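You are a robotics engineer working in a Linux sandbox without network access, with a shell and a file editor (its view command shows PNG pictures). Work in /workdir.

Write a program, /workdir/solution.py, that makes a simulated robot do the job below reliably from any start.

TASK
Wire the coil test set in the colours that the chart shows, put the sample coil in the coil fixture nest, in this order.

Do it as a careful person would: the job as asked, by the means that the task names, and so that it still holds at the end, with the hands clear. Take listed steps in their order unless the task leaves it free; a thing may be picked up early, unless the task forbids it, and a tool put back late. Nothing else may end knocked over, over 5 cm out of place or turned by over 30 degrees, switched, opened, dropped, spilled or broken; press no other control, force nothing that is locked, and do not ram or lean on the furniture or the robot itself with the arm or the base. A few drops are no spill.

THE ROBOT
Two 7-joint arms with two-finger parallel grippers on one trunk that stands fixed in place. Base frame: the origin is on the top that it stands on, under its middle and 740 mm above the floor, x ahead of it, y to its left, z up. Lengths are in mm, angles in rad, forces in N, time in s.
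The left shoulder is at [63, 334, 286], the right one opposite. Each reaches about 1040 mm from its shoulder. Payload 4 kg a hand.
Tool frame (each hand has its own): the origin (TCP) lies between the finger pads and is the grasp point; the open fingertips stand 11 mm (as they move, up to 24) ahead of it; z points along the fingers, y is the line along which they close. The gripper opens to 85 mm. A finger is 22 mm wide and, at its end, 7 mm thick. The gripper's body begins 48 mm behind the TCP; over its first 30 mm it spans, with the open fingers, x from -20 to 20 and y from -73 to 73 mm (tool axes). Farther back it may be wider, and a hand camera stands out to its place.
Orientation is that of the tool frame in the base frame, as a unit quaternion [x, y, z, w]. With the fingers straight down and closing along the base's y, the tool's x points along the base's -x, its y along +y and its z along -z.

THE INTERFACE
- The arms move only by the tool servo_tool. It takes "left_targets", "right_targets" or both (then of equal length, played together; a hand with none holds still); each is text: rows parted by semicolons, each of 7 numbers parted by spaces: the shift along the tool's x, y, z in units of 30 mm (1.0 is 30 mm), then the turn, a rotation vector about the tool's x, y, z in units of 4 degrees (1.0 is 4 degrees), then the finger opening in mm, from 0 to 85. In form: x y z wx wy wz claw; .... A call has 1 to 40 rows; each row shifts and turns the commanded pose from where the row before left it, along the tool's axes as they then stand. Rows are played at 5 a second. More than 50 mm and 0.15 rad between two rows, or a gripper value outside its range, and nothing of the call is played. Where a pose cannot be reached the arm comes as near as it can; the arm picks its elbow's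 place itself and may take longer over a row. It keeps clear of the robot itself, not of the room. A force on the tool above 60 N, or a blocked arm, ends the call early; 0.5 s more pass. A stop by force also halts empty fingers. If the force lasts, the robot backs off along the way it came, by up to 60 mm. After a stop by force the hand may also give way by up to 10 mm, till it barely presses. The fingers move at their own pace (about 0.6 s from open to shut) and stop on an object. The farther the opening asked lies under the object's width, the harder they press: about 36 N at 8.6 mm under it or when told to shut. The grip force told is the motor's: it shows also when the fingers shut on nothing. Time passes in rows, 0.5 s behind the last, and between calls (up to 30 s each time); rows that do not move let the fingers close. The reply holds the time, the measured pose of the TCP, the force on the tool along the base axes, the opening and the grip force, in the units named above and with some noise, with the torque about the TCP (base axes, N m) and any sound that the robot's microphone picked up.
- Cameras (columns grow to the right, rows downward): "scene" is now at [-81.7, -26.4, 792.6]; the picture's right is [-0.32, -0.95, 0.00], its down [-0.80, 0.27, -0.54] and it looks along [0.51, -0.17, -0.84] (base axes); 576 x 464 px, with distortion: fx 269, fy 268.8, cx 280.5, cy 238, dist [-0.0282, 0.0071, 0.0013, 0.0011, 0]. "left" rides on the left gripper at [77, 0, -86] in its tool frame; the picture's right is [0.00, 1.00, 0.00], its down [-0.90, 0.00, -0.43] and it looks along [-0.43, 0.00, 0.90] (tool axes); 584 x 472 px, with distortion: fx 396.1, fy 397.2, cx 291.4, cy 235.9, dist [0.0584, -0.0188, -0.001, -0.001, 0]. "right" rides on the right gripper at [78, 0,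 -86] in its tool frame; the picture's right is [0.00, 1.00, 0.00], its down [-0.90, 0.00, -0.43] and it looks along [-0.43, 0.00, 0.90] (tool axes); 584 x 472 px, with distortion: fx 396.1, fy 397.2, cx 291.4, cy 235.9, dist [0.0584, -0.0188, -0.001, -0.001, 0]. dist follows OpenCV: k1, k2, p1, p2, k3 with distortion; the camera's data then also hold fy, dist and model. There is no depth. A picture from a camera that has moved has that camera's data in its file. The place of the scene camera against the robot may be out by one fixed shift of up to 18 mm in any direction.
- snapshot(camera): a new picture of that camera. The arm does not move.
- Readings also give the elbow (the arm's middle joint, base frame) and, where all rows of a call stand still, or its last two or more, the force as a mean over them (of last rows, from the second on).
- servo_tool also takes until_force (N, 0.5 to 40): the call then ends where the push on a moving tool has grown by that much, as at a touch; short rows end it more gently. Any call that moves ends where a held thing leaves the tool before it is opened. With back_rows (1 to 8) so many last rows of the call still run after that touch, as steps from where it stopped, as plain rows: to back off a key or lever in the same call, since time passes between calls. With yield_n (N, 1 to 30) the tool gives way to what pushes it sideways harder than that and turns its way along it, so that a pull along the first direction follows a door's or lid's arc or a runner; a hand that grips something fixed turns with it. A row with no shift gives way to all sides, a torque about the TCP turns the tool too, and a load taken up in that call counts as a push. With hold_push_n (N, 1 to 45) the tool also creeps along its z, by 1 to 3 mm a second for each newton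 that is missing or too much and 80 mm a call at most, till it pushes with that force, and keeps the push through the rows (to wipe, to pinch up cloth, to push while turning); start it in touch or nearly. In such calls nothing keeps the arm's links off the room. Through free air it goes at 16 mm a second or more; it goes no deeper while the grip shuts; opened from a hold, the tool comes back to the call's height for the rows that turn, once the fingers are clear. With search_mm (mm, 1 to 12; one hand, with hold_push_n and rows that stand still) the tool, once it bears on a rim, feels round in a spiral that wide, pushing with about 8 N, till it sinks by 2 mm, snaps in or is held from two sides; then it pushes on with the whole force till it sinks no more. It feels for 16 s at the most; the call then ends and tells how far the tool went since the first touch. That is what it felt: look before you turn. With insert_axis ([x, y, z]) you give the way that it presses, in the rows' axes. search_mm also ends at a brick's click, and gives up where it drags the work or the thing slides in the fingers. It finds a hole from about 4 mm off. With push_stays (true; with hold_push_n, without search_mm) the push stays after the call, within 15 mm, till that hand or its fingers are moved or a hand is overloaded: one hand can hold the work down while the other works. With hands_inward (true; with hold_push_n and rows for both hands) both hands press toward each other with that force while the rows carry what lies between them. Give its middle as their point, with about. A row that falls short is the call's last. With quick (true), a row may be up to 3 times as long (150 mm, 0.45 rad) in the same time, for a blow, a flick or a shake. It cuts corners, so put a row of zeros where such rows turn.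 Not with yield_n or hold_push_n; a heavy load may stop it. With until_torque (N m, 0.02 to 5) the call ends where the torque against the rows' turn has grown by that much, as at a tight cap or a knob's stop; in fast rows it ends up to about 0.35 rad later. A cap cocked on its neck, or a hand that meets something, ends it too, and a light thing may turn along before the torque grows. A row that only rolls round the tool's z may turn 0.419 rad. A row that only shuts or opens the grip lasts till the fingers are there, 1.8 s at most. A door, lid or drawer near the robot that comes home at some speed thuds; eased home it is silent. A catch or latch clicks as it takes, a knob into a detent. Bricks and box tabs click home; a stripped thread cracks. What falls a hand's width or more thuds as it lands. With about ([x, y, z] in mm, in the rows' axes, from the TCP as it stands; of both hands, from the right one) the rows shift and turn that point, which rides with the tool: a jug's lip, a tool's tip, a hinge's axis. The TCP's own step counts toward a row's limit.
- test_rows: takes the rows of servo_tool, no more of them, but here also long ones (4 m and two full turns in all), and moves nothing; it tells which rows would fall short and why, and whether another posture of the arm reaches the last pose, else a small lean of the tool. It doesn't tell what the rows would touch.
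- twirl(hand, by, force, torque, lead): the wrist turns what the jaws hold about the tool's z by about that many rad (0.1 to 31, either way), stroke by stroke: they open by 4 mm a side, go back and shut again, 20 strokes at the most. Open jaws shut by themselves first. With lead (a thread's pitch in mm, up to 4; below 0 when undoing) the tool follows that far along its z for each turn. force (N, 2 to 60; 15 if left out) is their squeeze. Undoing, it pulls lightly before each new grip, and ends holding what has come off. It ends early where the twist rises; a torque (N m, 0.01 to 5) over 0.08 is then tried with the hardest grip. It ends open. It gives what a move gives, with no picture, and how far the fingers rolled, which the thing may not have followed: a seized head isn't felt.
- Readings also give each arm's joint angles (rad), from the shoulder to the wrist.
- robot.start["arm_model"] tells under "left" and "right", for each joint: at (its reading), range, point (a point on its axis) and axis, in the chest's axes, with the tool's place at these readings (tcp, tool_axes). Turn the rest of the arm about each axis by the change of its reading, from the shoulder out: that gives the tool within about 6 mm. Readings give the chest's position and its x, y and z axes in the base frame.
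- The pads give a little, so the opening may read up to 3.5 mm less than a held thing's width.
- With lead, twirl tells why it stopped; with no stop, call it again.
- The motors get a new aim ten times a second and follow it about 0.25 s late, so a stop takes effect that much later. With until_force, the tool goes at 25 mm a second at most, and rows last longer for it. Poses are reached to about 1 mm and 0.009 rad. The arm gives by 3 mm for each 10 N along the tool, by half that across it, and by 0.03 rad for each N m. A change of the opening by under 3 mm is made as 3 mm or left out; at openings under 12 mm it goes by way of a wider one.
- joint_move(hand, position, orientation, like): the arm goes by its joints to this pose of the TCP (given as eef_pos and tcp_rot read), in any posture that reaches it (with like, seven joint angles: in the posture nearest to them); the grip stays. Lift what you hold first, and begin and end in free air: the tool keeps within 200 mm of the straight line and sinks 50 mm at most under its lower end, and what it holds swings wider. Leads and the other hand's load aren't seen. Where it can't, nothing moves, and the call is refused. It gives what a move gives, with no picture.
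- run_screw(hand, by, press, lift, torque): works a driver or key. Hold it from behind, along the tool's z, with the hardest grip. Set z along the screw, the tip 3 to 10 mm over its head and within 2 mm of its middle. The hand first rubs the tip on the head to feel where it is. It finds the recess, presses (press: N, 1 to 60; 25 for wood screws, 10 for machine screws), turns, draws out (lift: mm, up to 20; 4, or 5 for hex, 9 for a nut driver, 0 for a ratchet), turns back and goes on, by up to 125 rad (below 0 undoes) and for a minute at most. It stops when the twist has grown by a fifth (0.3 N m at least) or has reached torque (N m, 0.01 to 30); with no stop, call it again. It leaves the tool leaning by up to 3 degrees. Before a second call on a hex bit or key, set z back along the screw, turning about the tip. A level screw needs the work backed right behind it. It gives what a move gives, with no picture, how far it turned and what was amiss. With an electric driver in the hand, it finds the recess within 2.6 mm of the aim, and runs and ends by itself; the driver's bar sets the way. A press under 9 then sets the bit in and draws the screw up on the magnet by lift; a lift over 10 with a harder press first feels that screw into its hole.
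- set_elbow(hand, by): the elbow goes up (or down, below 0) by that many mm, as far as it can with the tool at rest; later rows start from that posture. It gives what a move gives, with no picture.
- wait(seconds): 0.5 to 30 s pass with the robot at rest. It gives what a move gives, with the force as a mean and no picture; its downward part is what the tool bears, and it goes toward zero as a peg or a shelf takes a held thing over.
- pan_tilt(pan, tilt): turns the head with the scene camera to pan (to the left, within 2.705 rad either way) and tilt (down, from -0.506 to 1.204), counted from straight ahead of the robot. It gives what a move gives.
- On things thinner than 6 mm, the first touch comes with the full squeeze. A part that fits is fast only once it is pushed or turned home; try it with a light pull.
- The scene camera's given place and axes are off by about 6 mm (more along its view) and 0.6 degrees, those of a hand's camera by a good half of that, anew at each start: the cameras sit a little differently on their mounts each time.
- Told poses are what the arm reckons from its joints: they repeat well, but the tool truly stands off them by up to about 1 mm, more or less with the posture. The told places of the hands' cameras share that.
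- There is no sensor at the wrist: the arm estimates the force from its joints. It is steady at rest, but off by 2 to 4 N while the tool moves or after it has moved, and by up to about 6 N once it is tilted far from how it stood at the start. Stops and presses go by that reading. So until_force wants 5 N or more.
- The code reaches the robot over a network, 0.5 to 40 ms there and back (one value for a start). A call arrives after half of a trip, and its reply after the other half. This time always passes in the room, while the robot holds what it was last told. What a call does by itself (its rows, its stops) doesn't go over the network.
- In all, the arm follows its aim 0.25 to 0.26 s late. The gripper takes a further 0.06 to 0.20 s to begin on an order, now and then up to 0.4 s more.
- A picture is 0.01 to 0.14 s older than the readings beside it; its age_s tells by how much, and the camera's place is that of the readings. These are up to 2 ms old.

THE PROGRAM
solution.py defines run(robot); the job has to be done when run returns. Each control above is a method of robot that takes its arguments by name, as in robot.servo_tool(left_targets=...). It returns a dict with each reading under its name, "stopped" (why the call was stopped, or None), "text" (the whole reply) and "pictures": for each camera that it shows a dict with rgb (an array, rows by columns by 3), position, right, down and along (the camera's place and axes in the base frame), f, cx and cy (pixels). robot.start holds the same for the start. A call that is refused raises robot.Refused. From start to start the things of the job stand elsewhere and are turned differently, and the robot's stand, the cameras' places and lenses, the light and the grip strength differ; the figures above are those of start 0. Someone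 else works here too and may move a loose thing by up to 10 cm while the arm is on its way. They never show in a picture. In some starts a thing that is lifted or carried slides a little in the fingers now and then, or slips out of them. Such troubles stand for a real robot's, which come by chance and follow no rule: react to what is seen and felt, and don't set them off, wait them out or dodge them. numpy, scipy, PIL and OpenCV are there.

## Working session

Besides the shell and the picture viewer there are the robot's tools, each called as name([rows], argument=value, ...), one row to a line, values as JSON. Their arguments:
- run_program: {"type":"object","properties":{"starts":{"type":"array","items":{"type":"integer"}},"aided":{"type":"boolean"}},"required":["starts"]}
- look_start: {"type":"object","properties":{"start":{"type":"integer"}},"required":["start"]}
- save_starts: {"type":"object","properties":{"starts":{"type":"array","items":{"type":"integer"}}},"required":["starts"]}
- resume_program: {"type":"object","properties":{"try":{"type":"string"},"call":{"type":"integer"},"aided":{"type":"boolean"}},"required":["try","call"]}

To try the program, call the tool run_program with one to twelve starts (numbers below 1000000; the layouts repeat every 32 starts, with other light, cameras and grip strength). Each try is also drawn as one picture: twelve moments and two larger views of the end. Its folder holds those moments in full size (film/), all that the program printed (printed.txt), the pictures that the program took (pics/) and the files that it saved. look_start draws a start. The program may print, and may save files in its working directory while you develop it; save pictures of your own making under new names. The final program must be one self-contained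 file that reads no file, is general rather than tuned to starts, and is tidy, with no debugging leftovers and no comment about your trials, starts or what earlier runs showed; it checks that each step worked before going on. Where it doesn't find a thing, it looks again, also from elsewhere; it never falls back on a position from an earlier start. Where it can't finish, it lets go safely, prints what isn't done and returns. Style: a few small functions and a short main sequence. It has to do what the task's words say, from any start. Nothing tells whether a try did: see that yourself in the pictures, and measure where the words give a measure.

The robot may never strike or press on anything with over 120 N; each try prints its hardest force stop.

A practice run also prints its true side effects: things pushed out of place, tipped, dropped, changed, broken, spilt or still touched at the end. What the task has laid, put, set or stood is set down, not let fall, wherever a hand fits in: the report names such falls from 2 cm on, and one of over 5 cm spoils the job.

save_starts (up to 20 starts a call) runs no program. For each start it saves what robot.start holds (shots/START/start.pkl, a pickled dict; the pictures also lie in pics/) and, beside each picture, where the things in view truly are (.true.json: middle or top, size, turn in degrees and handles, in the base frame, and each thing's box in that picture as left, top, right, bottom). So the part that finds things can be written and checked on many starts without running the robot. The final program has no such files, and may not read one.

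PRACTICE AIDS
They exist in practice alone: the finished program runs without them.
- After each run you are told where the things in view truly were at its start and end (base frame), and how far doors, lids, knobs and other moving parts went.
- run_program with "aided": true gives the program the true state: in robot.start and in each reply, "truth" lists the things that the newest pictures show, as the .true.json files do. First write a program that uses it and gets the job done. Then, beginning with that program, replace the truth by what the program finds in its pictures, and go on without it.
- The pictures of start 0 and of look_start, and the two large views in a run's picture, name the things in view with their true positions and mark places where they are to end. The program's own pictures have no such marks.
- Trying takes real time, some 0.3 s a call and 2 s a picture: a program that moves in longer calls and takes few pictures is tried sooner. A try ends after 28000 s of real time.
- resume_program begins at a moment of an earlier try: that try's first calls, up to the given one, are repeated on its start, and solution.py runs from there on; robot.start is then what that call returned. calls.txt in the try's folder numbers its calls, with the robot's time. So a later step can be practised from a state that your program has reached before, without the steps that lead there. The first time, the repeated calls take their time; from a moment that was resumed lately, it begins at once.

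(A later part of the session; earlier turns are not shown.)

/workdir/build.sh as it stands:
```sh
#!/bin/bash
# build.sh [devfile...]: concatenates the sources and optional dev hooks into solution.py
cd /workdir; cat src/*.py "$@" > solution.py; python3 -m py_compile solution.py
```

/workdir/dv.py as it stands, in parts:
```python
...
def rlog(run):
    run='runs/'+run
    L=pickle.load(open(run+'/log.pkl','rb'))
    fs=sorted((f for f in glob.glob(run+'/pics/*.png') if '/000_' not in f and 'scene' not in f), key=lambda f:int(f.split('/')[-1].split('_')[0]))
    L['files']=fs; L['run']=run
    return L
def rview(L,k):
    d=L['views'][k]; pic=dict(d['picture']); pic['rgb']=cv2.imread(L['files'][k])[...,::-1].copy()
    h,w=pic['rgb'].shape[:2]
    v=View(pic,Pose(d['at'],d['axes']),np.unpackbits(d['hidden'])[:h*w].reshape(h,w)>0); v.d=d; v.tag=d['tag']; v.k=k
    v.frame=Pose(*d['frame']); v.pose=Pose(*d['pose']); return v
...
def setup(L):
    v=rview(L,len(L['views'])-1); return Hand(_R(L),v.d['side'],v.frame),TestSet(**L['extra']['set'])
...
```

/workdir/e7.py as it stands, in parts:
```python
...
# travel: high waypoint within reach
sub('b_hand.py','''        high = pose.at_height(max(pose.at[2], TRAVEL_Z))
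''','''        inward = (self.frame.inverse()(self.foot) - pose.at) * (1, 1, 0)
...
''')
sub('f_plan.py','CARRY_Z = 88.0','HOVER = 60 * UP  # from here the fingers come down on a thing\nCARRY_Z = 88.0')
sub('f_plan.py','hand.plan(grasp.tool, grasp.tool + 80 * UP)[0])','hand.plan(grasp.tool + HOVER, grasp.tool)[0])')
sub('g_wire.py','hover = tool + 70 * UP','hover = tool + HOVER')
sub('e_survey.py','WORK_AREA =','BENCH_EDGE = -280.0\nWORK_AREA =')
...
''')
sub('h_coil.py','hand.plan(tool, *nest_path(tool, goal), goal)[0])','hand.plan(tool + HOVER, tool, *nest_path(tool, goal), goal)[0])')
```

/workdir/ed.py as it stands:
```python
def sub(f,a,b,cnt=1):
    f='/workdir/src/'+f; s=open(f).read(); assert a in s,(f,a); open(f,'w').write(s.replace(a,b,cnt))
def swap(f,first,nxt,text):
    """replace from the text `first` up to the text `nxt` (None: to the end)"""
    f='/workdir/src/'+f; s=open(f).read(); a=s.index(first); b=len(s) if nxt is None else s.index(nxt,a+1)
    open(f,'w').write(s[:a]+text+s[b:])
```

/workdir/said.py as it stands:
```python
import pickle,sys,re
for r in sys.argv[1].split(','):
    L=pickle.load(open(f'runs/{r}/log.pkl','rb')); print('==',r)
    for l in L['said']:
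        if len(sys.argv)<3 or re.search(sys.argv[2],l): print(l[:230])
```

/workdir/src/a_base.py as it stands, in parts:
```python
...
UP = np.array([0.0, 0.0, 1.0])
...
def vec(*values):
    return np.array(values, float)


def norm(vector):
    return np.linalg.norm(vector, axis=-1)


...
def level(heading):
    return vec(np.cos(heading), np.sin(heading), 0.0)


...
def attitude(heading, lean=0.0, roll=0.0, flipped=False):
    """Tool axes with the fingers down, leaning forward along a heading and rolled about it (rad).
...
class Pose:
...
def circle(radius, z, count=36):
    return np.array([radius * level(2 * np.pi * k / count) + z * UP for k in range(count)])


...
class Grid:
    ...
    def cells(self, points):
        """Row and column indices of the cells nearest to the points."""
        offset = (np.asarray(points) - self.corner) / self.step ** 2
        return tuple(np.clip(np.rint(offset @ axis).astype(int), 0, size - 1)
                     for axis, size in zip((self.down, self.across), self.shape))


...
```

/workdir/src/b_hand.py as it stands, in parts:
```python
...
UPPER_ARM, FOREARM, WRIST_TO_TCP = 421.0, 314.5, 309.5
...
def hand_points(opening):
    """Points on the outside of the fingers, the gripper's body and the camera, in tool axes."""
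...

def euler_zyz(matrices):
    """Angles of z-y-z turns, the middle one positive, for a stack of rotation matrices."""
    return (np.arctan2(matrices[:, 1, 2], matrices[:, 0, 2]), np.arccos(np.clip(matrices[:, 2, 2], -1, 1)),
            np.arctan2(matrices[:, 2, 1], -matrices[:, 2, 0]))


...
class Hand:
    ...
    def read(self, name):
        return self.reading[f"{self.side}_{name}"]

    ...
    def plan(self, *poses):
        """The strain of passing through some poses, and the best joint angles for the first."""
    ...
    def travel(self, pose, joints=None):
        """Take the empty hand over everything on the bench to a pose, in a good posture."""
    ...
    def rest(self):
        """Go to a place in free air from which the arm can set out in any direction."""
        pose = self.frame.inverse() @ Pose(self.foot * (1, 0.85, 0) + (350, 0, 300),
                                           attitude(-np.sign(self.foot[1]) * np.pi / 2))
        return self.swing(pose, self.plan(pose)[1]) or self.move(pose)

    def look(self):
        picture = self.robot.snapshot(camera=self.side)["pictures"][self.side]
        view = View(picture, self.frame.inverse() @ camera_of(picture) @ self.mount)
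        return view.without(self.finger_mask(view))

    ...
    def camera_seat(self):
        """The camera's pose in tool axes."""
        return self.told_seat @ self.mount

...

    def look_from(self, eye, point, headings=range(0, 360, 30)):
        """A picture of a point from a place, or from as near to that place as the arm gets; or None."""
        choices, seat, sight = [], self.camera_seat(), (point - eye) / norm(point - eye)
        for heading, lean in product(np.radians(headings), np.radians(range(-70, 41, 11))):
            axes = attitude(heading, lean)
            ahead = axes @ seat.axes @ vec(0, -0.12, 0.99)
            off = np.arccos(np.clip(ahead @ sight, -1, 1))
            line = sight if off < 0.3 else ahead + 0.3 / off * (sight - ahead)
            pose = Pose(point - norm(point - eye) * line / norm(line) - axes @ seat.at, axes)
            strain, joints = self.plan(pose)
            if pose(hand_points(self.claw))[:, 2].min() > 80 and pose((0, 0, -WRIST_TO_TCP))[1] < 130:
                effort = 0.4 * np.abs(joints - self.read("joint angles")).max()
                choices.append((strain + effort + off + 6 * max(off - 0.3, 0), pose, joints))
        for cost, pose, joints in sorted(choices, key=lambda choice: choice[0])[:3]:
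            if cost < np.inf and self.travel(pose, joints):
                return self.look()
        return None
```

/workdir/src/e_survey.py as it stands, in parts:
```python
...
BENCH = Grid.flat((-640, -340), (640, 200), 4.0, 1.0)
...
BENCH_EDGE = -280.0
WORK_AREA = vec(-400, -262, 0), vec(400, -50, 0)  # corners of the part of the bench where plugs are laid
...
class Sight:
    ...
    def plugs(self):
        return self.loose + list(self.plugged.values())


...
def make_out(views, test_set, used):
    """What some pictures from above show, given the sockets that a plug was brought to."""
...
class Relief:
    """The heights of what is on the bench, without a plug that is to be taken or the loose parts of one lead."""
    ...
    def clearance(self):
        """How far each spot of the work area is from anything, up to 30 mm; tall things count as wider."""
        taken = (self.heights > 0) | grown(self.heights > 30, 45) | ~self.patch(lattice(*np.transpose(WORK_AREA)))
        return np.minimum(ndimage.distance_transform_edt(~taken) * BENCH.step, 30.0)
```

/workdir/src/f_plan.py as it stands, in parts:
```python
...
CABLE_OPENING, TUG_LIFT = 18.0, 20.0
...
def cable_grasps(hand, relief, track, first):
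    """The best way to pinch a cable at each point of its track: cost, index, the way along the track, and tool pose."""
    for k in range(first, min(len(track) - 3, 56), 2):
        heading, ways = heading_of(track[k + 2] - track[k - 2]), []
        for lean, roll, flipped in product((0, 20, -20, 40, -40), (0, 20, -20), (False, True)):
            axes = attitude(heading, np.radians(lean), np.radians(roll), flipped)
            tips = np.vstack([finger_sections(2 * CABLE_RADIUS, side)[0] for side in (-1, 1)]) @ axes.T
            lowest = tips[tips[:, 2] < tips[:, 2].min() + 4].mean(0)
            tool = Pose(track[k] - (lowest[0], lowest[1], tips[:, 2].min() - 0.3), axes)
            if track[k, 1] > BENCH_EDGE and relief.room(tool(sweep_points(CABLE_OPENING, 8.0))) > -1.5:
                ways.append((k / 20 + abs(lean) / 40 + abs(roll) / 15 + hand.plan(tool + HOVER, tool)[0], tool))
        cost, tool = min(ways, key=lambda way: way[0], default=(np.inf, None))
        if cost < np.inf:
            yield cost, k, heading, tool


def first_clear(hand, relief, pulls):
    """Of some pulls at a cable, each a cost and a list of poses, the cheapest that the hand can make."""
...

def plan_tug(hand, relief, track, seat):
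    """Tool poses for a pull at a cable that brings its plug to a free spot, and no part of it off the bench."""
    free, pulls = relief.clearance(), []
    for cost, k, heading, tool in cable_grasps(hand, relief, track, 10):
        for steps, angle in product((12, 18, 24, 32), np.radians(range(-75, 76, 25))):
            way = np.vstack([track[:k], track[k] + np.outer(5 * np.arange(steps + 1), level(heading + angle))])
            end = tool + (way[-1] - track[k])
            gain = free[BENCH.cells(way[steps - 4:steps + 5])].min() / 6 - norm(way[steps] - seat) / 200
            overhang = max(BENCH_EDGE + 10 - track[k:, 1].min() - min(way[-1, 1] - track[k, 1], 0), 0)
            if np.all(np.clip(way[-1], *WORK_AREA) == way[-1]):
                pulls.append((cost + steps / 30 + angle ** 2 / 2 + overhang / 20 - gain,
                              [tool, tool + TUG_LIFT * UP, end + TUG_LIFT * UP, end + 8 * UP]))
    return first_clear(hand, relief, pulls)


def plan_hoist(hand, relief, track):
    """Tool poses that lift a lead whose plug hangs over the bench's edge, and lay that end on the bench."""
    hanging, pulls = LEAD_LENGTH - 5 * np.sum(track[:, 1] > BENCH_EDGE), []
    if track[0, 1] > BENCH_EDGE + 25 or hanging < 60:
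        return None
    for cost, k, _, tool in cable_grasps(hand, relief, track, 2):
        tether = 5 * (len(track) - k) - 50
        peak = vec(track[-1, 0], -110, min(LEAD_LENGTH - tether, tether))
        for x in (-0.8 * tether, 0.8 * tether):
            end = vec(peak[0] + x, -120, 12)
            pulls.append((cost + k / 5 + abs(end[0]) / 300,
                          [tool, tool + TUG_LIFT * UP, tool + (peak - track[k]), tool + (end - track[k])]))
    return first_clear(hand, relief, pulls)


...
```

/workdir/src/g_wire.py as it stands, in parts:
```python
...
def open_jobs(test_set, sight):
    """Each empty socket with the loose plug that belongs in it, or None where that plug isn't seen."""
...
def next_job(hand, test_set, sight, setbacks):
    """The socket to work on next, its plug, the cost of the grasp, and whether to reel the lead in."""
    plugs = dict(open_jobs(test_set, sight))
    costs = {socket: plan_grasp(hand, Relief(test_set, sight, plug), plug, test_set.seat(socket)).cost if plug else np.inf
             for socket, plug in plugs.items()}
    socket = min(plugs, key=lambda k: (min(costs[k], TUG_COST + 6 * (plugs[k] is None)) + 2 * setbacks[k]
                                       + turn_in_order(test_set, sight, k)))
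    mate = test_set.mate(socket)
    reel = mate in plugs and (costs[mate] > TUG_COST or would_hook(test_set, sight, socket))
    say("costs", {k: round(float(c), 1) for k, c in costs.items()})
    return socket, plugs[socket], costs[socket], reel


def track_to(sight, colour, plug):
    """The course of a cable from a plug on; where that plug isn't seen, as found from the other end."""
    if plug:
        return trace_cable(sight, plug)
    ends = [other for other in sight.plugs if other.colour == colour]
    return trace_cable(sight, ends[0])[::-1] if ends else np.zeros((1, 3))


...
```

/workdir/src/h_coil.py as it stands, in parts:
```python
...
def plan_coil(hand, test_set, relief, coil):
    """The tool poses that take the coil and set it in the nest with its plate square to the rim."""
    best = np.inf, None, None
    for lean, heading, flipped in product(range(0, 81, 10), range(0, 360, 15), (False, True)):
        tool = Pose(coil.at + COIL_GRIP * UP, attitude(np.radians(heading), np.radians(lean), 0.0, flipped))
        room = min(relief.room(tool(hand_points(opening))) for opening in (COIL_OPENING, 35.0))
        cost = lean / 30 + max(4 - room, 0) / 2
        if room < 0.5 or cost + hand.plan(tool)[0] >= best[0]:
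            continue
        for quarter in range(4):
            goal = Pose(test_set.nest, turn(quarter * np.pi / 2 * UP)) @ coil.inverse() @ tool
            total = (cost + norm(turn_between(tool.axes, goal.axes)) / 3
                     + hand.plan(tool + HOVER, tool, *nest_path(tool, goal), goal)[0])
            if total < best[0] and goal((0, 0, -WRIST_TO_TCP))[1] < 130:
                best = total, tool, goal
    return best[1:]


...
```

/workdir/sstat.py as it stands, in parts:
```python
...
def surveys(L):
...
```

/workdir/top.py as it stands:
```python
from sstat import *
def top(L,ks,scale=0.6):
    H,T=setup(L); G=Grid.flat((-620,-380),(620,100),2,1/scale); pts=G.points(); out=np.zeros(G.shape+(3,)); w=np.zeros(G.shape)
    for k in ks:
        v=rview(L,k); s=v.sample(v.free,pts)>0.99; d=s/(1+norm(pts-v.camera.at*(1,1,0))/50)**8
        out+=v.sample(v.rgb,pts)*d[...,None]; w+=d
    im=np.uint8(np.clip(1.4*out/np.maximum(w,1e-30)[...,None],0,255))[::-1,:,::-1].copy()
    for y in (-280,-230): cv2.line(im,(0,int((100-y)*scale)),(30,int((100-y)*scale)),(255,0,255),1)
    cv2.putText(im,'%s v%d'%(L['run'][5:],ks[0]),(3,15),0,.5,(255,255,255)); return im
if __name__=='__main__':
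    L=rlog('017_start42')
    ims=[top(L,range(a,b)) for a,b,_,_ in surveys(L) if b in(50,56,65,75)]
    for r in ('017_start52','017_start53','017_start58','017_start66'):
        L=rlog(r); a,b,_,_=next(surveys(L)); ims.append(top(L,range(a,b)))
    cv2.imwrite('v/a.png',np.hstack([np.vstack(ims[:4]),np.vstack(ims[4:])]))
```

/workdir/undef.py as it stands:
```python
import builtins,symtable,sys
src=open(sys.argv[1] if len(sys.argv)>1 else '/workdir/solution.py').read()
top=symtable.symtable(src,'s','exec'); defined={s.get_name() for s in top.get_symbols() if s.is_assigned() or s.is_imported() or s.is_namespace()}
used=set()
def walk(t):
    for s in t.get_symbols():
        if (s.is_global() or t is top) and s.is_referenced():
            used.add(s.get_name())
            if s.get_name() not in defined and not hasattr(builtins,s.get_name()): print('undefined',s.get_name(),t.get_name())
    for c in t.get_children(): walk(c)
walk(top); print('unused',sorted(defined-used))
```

```bash
cd /workdir && cat > e8.py <<'E'
from ed import *
swap('b_hand.py','    def look_from',None,'''    def viewpoints(self, eye, point, headings):
        """Poses that show a point from a place, or from near that place, each with its cost and joint angles."""
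        seat, sight = self.camera_seat(), (point - eye) / norm(point - eye)
        for heading, lean in product(np.radians(headings), np.radians(range(-70, 41, 11))):
            axes = attitude(heading, lean)
            ahead = axes @ seat.axes @ vec(0, -0.12, 0.99)
            off = np.arccos(np.clip(ahead @ sight, -1, 1))
            line = sight if off < 0.3 else ahead + 0.3 / off * (sight - ahead)
            pose = Pose(point - norm(point - eye) * line / norm(line) - axes @ seat.at, axes)
            strain, joints = self.plan(pose)
            if strain < np.inf and pose(hand_points(self.claw))[:, 2].min() > 80 and wrist_in_front(pose):
                effort = 0.4 * np.abs(joints - self.read("joint angles")).max()
                yield strain + effort + off + 6 * max(off - 0.3, 0), pose, joints

    def look_from(self, eye, point, headings=range(0, 360, 30)):
        """A picture of a point from a place, or else from farther off; None if the arm gets to neither."""
        for stretch in (1.0, 1.25, 1.5):
            choices = self.viewpoints(point + stretch * (eye - point), point, headings)
            for _, pose, joints in sorted(choices, key=lambda choice: choice[0])[:3]:
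                if self.travel(pose, joints):
                    return self.look()
        return None
''')
sub('b_hand.py','def euler_zyz','''def wrist_in_front(tool):
    """Whether the wrist keeps clear of the chart behind the instruments."""
    return tool((0, 0, -WRIST_TO_TCP))[1] < 130


def euler_zyz''')
sub('h_coil.py','goal((0, 0, -WRIST_TO_TCP))[1] < 130','wrist_in_front(goal)')
sub('f_plan.py','range(first, min(len(track) - 3, 56), 2)','range(first, min(len(track) - 3, 96), 2)')
sub('f_plan.py','ways.append((k / 20 + abs(lean)','ways.append((np.sqrt(k) / 3 + abs(lean)')
swap('f_plan.py','def plan_tug','def plan_hoist','''def overhang(rest, shift):
    """How far the rest of a cable may be pushed over the bench's edge when its start is shifted."""
    slack = max(norm(rest[-1] - rest[0]) - norm(rest[-1] - rest[0] - shift), 0) * min(len(rest) / 40, 1)
    outward = max(rest[-4, 1] - rest[-1, 1], 0) / 15
    lowest = min(rest[:, 1].min() + min(shift[1], 0), rest[-1, 1] - slack * (0.3 + outward))
    return max(BENCH_EDGE + 12 - lowest, 0)


def plan_tug(hand, relief, track, seat):
    """Tool poses for a pull at a cable that brings its plug to a free spot, and no part of it off the bench."""
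    free, pulls = relief.clearance(), []
    for cost, k, heading, tool in cable_grasps(hand, relief, track, 10):
        for steps, angle in product((12, 18, 24, 32), np.radians(range(-75, 76, 25))):
            way = np.vstack([track[:k], track[k] + np.outer(5 * np.arange(steps + 1), level(heading + angle))])
            shift, follows = way[-1] - track[k], int((norm(way[-1] - way[0]) - norm(way[k] - way[0])) / 5)
            if follows >= 8 and np.all(np.clip(way[-1], *WORK_AREA) == way[-1]):
                gain = free[BENCH.cells(way[follows - 4:follows + 5])].min() / 6 - norm(way[follows] - seat) / 200
                pulls.append((cost + steps / 30 + angle ** 2 / 2 + overhang(track[k:], shift) / 8 - gain,
                              [tool, tool + TUG_LIFT * UP, tool + shift + TUG_LIFT * UP, tool + shift + 8 * UP]))
    return first_clear(hand, relief, pulls)


''')
sub('g_wire.py','''    mate = test_set.mate(socket)
    reel = mate in''','''    brink = [k for k, plug in plugs.items() if plug and plug.at[1] < BENCH_EDGE + 16 and setbacks[k] < 2]
    if brink and socket not in brink:  # a plug that is about to fall is first drawn back by its cable
        return brink[0], plugs[brink[0]], np.inf, False
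    mate = test_set.mate(socket)
    reel = mate in''')
E
python3 e8.py && ./build.sh dev/log.py dev/run.py && python3 undef.py && cat > tugs.py <<'E'
from top import *
ims=[]
for spec in sys.argv[1:]:
    run,e,col,*idx=spec.split(':'); L=rlog(run); H,T=setup(L)
    a,b,loose,used=[s for s in surveys(L) if s[1]==int(e)][0]
    sight=make_out([rview(L,k) for k in range(a,b)],T,used)
    ps=sorted((p for p in sight.loose if p.colour==col),key=lambda p:p.at[0]); plug=ps[int(idx[0]) if idx else 0]
    sock=[k for k,p in open_jobs(T,sight) if p is plug][0]
    R=Relief(T,sight,without=col); track=track_to(sight,col,plug); t0=time.time()
    path=plan_tug(H,R,track,T.seat(sock).at); print(spec,len(track),path and [p.at for p in path[::3]],round(time.time()-t0,1))
    im=top(L,range(a,b)); P=lambda p:(int((p[0]+620)*.6),int((100-p[1])*.6))
    for p in track[::2]: cv2.circle(im,P(p),1,(255,255,255),-1)
    if path: cv2.arrowedLine(im,P(path[0].at),P(path[-1].at),(255,0,255),2)
    ims.append(im)
if len(ims)%2: ims.append(ims[0]*0)
cv2.imwrite('v/a.png',np.hstack([np.vstack(ims[0::2]),np.vstack(ims[1::2])]))
E
python3 tugs.py 017_start42:65:red 017_start42:65:red:1 015_start47:65:black 017_start46:65:red 015_start36:130:red 017_start54:83:black 017_start48:104:black 017_start48:114:black
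```

```text
unused []
017_start42:65:red 105 [array([  20.5, -246.5,   24.5]), array([ 109.1, -231. ,   32.5])] 0.3
017_start42:65:red:1 105 [array([ -27.4, -232.7,   24.5]), array([-146. , -250.7,   32.5])] 0.3
015_start47:65:black 105 [array([-253.4,  -93.8,   26.8]), array([-198.7, -118.5,   34.8])] 0.3
017_start46:65:red 105 [array([ -26.4, -235. ,   24.5]), array([ 132.1, -256.8,   32.5])] 0.3
015_start36:130:red 105 [array([-361.7, -188.4,   26.8]), array([-280. , -100.4,   34.8])] 0.4
017_start54:83:black 79 [array([-318. , -272.5,   25.9]), array([-203. , -238.4,   33.9])] 0.1
017_start48:104:black 67 [array([-219.5, -172.5,   26.8]), array([-79.8, -94.4,  34.8])] 0.2
017_start48:114:black 105 [array([ -23.9, -260.7,   24.5]), array([  35.9, -255.9,   32.5])] 0.3
```

View /workdir/v/a.png

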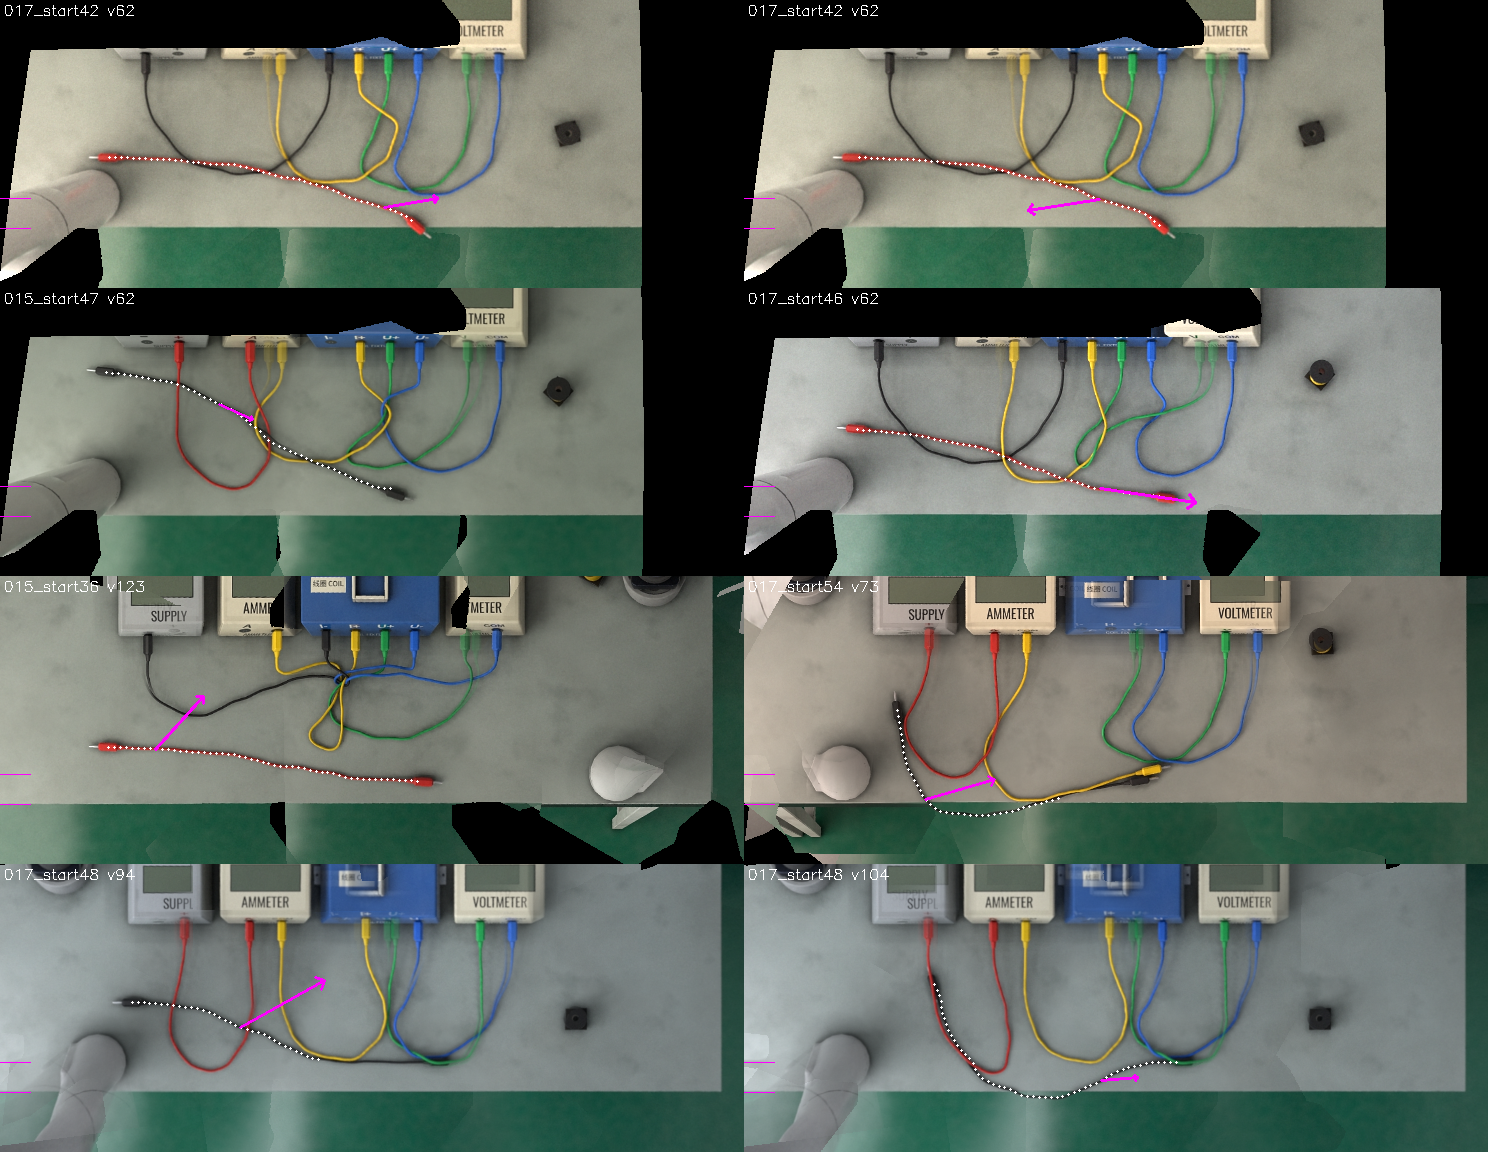

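```bash
cd /workdir && cat > e9.py <<'E'
from ed import *
swap('f_plan.py','def overhang','def plan_tug','''def overhang(rest, shift):
    """How far the rest of a cable may be pushed toward a fall off the bench when its start is shifted."""
    slack = max(shift @ (rest[-1] - rest[0]) / norm(rest[-1] - rest[0]), 0)
    drift = min(shift[1], 0) - slack * (0.3 + max(rest[-4, 1] - rest[-1, 1], 0) / 15)
    end = rest[-1, 1] + np.interp(len(rest), (10, 40), (shift[1], drift))  # a short rest just moves along
    return max(BENCH_EDGE + 35 - end, BENCH_EDGE - rest[:, 1].min() - min(shift[1], 0), 0)


''')
E
python3 e9.py && ./build.sh dev/log.py dev/run.py && python3 tugs.py 017_start42:65:red 015_start47:65:black 017_start46:65:red 015_start36:130:red 015_start51:77:red; for s in 66 45 46 48 50 52 53 54 55 56 58; do python3 said.py 017_start$s "." | sed -n '1p;/PULLED/,$p' | grep -E "==|PULLED|gaps|again|press|no grip" | sed 's/\[t[0-9]* #[0-9]* //; s/\.0,/,/g; s/  */ /g' | cut -c1-100; done
```

```text
017_start42:65:red 105 [array([ -27.4, -232.3,   24.5]), array([ 57.8, -96.8,  32.5])] 0.3
015_start47:65:black 105 [array([-253.4,  -93.8,   26.8]), array([-199.3,  -67.8,   34.8])] 0.3
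017_start46:65:red 105 [array([ -26.4, -235. ,   24.5]), array([ 126.5, -187.8,   32.5])] 0.3
015_start36:130:red 105 [array([ -34.5, -237.1,   24.5]), array([  80.7, -203.2,   32.5])] 0.4
015_start51:77:red 105 [array([  -1. , -248.9,   24.5]), array([  55.1, -227.6,   32.5])] 0.3
== 017_start66
v100 PULLED 6 16.20 w12.8 F[-1, 0, 1] heard: pop]
v106 gaps [0, -1, 0, 0, 0, 1, inf, 0, 0, 0.0]
v108 again 6 inf
v108 no grip [ 0.1 -0.4 0.3] w0.0 F[-1, -1, 2] stopped in row 1 (right hand): the held thing left th
v108 no grip [-0.3 0.2 0.9] w0.0 F[-1, 0, -1] ]
v115 no grip [-0.2 -0.2 0.1] w18.4 F[0, 0, 0] ]
v135 search [ 0.1 -5.9 3. ] [0.2, 9.2, 1.9] w12.8 F[-1, -2, -1] stopped in row 10 (right hand): it s
v135 press True 6 [ 23.2 -23. 50.7] [ 0.9 -19.7 -0.8] w12.8 F[1, -21, -2] heard: snap]
v146 gaps [0, 0, 0, 0, 0, 0, 0, 0, 0, 0.0]
== 017_start45
v77 PULLED 0 7.80 w12.9 F[-3, 4, -1] ]
v83 gaps [7, 0, 0, 0, 0, 0, 0, 0, 0, 0.0]
v85 again 0 8.00
v85 press False 8 [-364.6 -42.9 49.4] [ 3.7 -43.8 -0.6] w8.4 F[4, -45, -1] ]
v94 gaps [0, 0, 0, 0, 0, 0, 0, 0, 0, 0.0]
== 017_start46
v87 PULLED 3 7.60 w13.1 F[0, 3, 2] ]
v93 gaps [0, 0, -1, 6, 1, 0, -1, 0, 0, 0.0]
v95 again 3 8.00
v95 press False 9 [-178.7 -45.8 56.4] [ 0.1 -44.4 1.7] w0.0 F[0, -44, 2] ]
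v104 gaps [0, 0, 0, 0, 1, 0, -1, 0, 0, 0.0]
== 017_start48
v153 PULLED 7 3.70 w13.3 F[2, 12, -2] ]
v159 gaps [0, 0, 0, 0, 0, 0, 0, 4, 0, 0.0]
v161 again 7 3.00
v161 press False 17 [ 80.9 -15. 46.5] [ -1.3 -30.6 -0.9] w12.9 F[-2, -31, -1] ]
v170 gaps [0, 0, 0, 0, 0, 0, -1, 0, -1, 0.0]
== 017_start50
v96 PULLED 3 3.60 w13.2 F[-1, 16, -2] ]
v102 gaps [0, 1, 0, 4, 0, 1, 0, 0, 0, 0.0]
v104 again 3 3.00
v104 press False 14 [-144.6 -15. 46.1] [ -0.4 -28. 2.1] w12.7 F[0, -30, 2] ]
v115 gaps [0, 1, 0, 0, 0, 1, 0, 0, 0, 0.0]
== 017_start52
v101 PULLED 2 14.00 w13.2 F[-2, 1, 2] heard: pop]
v107 gaps [0, 0, inf, 1, 0, 0, 0, 0, -1, 0.0]
v109 again 2 inf
v109 no grip [-0.2 0. 0. ] w0.0 F[-1, 1, 3] ]
v109 no grip [ 0.6 0.6 -0.3] w0.0 F[-1, 2, 3] ]
v115 search [ 0.2 -4. 0.4] [-0.4, 5.6, 0.5] w12.8 F[-1, 0, 2] stopped in row 10 (right hand): it san
v115 press True 3 [-194.5 -26.7 51.4] [ -1.2 -15. -0.4] w12.8 F[-3, -15, 0] heard: snap]
v124 gaps [0, 0, 0, 1, 0, 1, 0, 4, 0, 0.0]
v126 again 7 1.00
v126 press False 10 [ 85.1 -46.7 48.2] [ -0.9 -36.9 1.2] w8.0 F[-1, -1, 1] stopped in row 14 (right 
v135 gaps [0, 0, 0, 1, 0, 0, 0, 0, 0, 0.0]
== 017_start53
v151 PULLED 4 3.90 w13.1 F[0, 10, 0] ]
v157 gaps [0, 1, 0, 0, 3, 1, -1, 0, 0, 0.0]
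v159 again 4 3.00
v159 press False 16 [-55.8 -17.8 49.8] [ -0.9 -41.7 0.7] w12.9 F[-1, -40, 1] ]
v168 gaps [0, 0, 0, 0, 0, 0, -1, 0, 0, 0.0]
== 017_start54
v110 PULLED 6 3.80 w12.8 F[3, 14, -2] ]
v116 gaps [0, 0, 0, 0, 0, 0, 4, 0, 0, 0.0]
v118 again 6 3.00
v118 press False 17 [ 37.2 -15.4 48. ] [ -1.7 -35.7 0.4] w12.8 F[1, -37, 0] ]
v127 gaps [0, 0, 0, 0, 0, 0, 0, 0, -1, 0.0]
== 017_start55
v88 PULLED 5 14.50 w13.3 F[-1, -1, 0] heard: pop]
v94 gaps [0, 0, 2, 1, 0, inf, 0, 0, 0, 0.0]
v96 again 5 inf
v96 no grip [-0.1 0.1 -0. ] w0.0 F[0, 0, 1] ]
v96 no grip [ 0.2 -0.1 -0.4] w0.0 F[0, -1, 0] ]
v102 search [ 0. -5.9 0.5] [0.2, 5.4, 0.7] w12.9 F[-2, -2, 0] stopped in row 10 (right hand): it san
v102 press True 5 [-19.4 -20.5 53.5] [ -1.7 -18.4 -0.7] w12.9 F[-2, -19, -1] heard: snap]
v111 gaps [0, 0, 1, 1, 0, 0, 0, 0, 0, 0.0]
== 017_start56
v74 PULLED 2 12.00 w13.3 F[-2, 0, 2] heard: pop]
v80 gaps [0, 0, 13, 1, 0, 0, 0, 0, 0, 0.0]
v82 again 2 13.00
v82 press True 6 [-195.9 -43.3 57.8] [ 0.1 -14.2 3.6] w0.0 F[0, -14, 4] heard: snap]
v91 gaps [0, 0, 0, 0, 0, 1, 0, 0, 0, 0.0]
== 017_start58
v87 PULLED 5 16.70 w13.1 F[-1, -2, -1] heard: pop]
v93 gaps [0, 0, 0, 0, 0, inf, 1, 0, 0, 0.0]
v95 again 5 inf
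v95 no grip [ 0.1 -0. -0.6] w0.0 F[-1, -1, 1] ]
v95 no grip [ 2. -2.2 3. ] w0.0 F[1, -4, 3] ]
v104 search [ -1.2 -12.1 -3.9] [-1.1, 5.6, -2.1] w13.1 F[0, -2, 0] stopped in row 10 (right hand): i
v104 press True 7 [-26.7 -22.5 51.4] [ -1.2 -16.7 6. ] w12.8 F[-1, -17, 6] heard: snap]
v113 gaps [0, 0, 0, 0, 0, 1, 2, 0, 0, 0.0]
```

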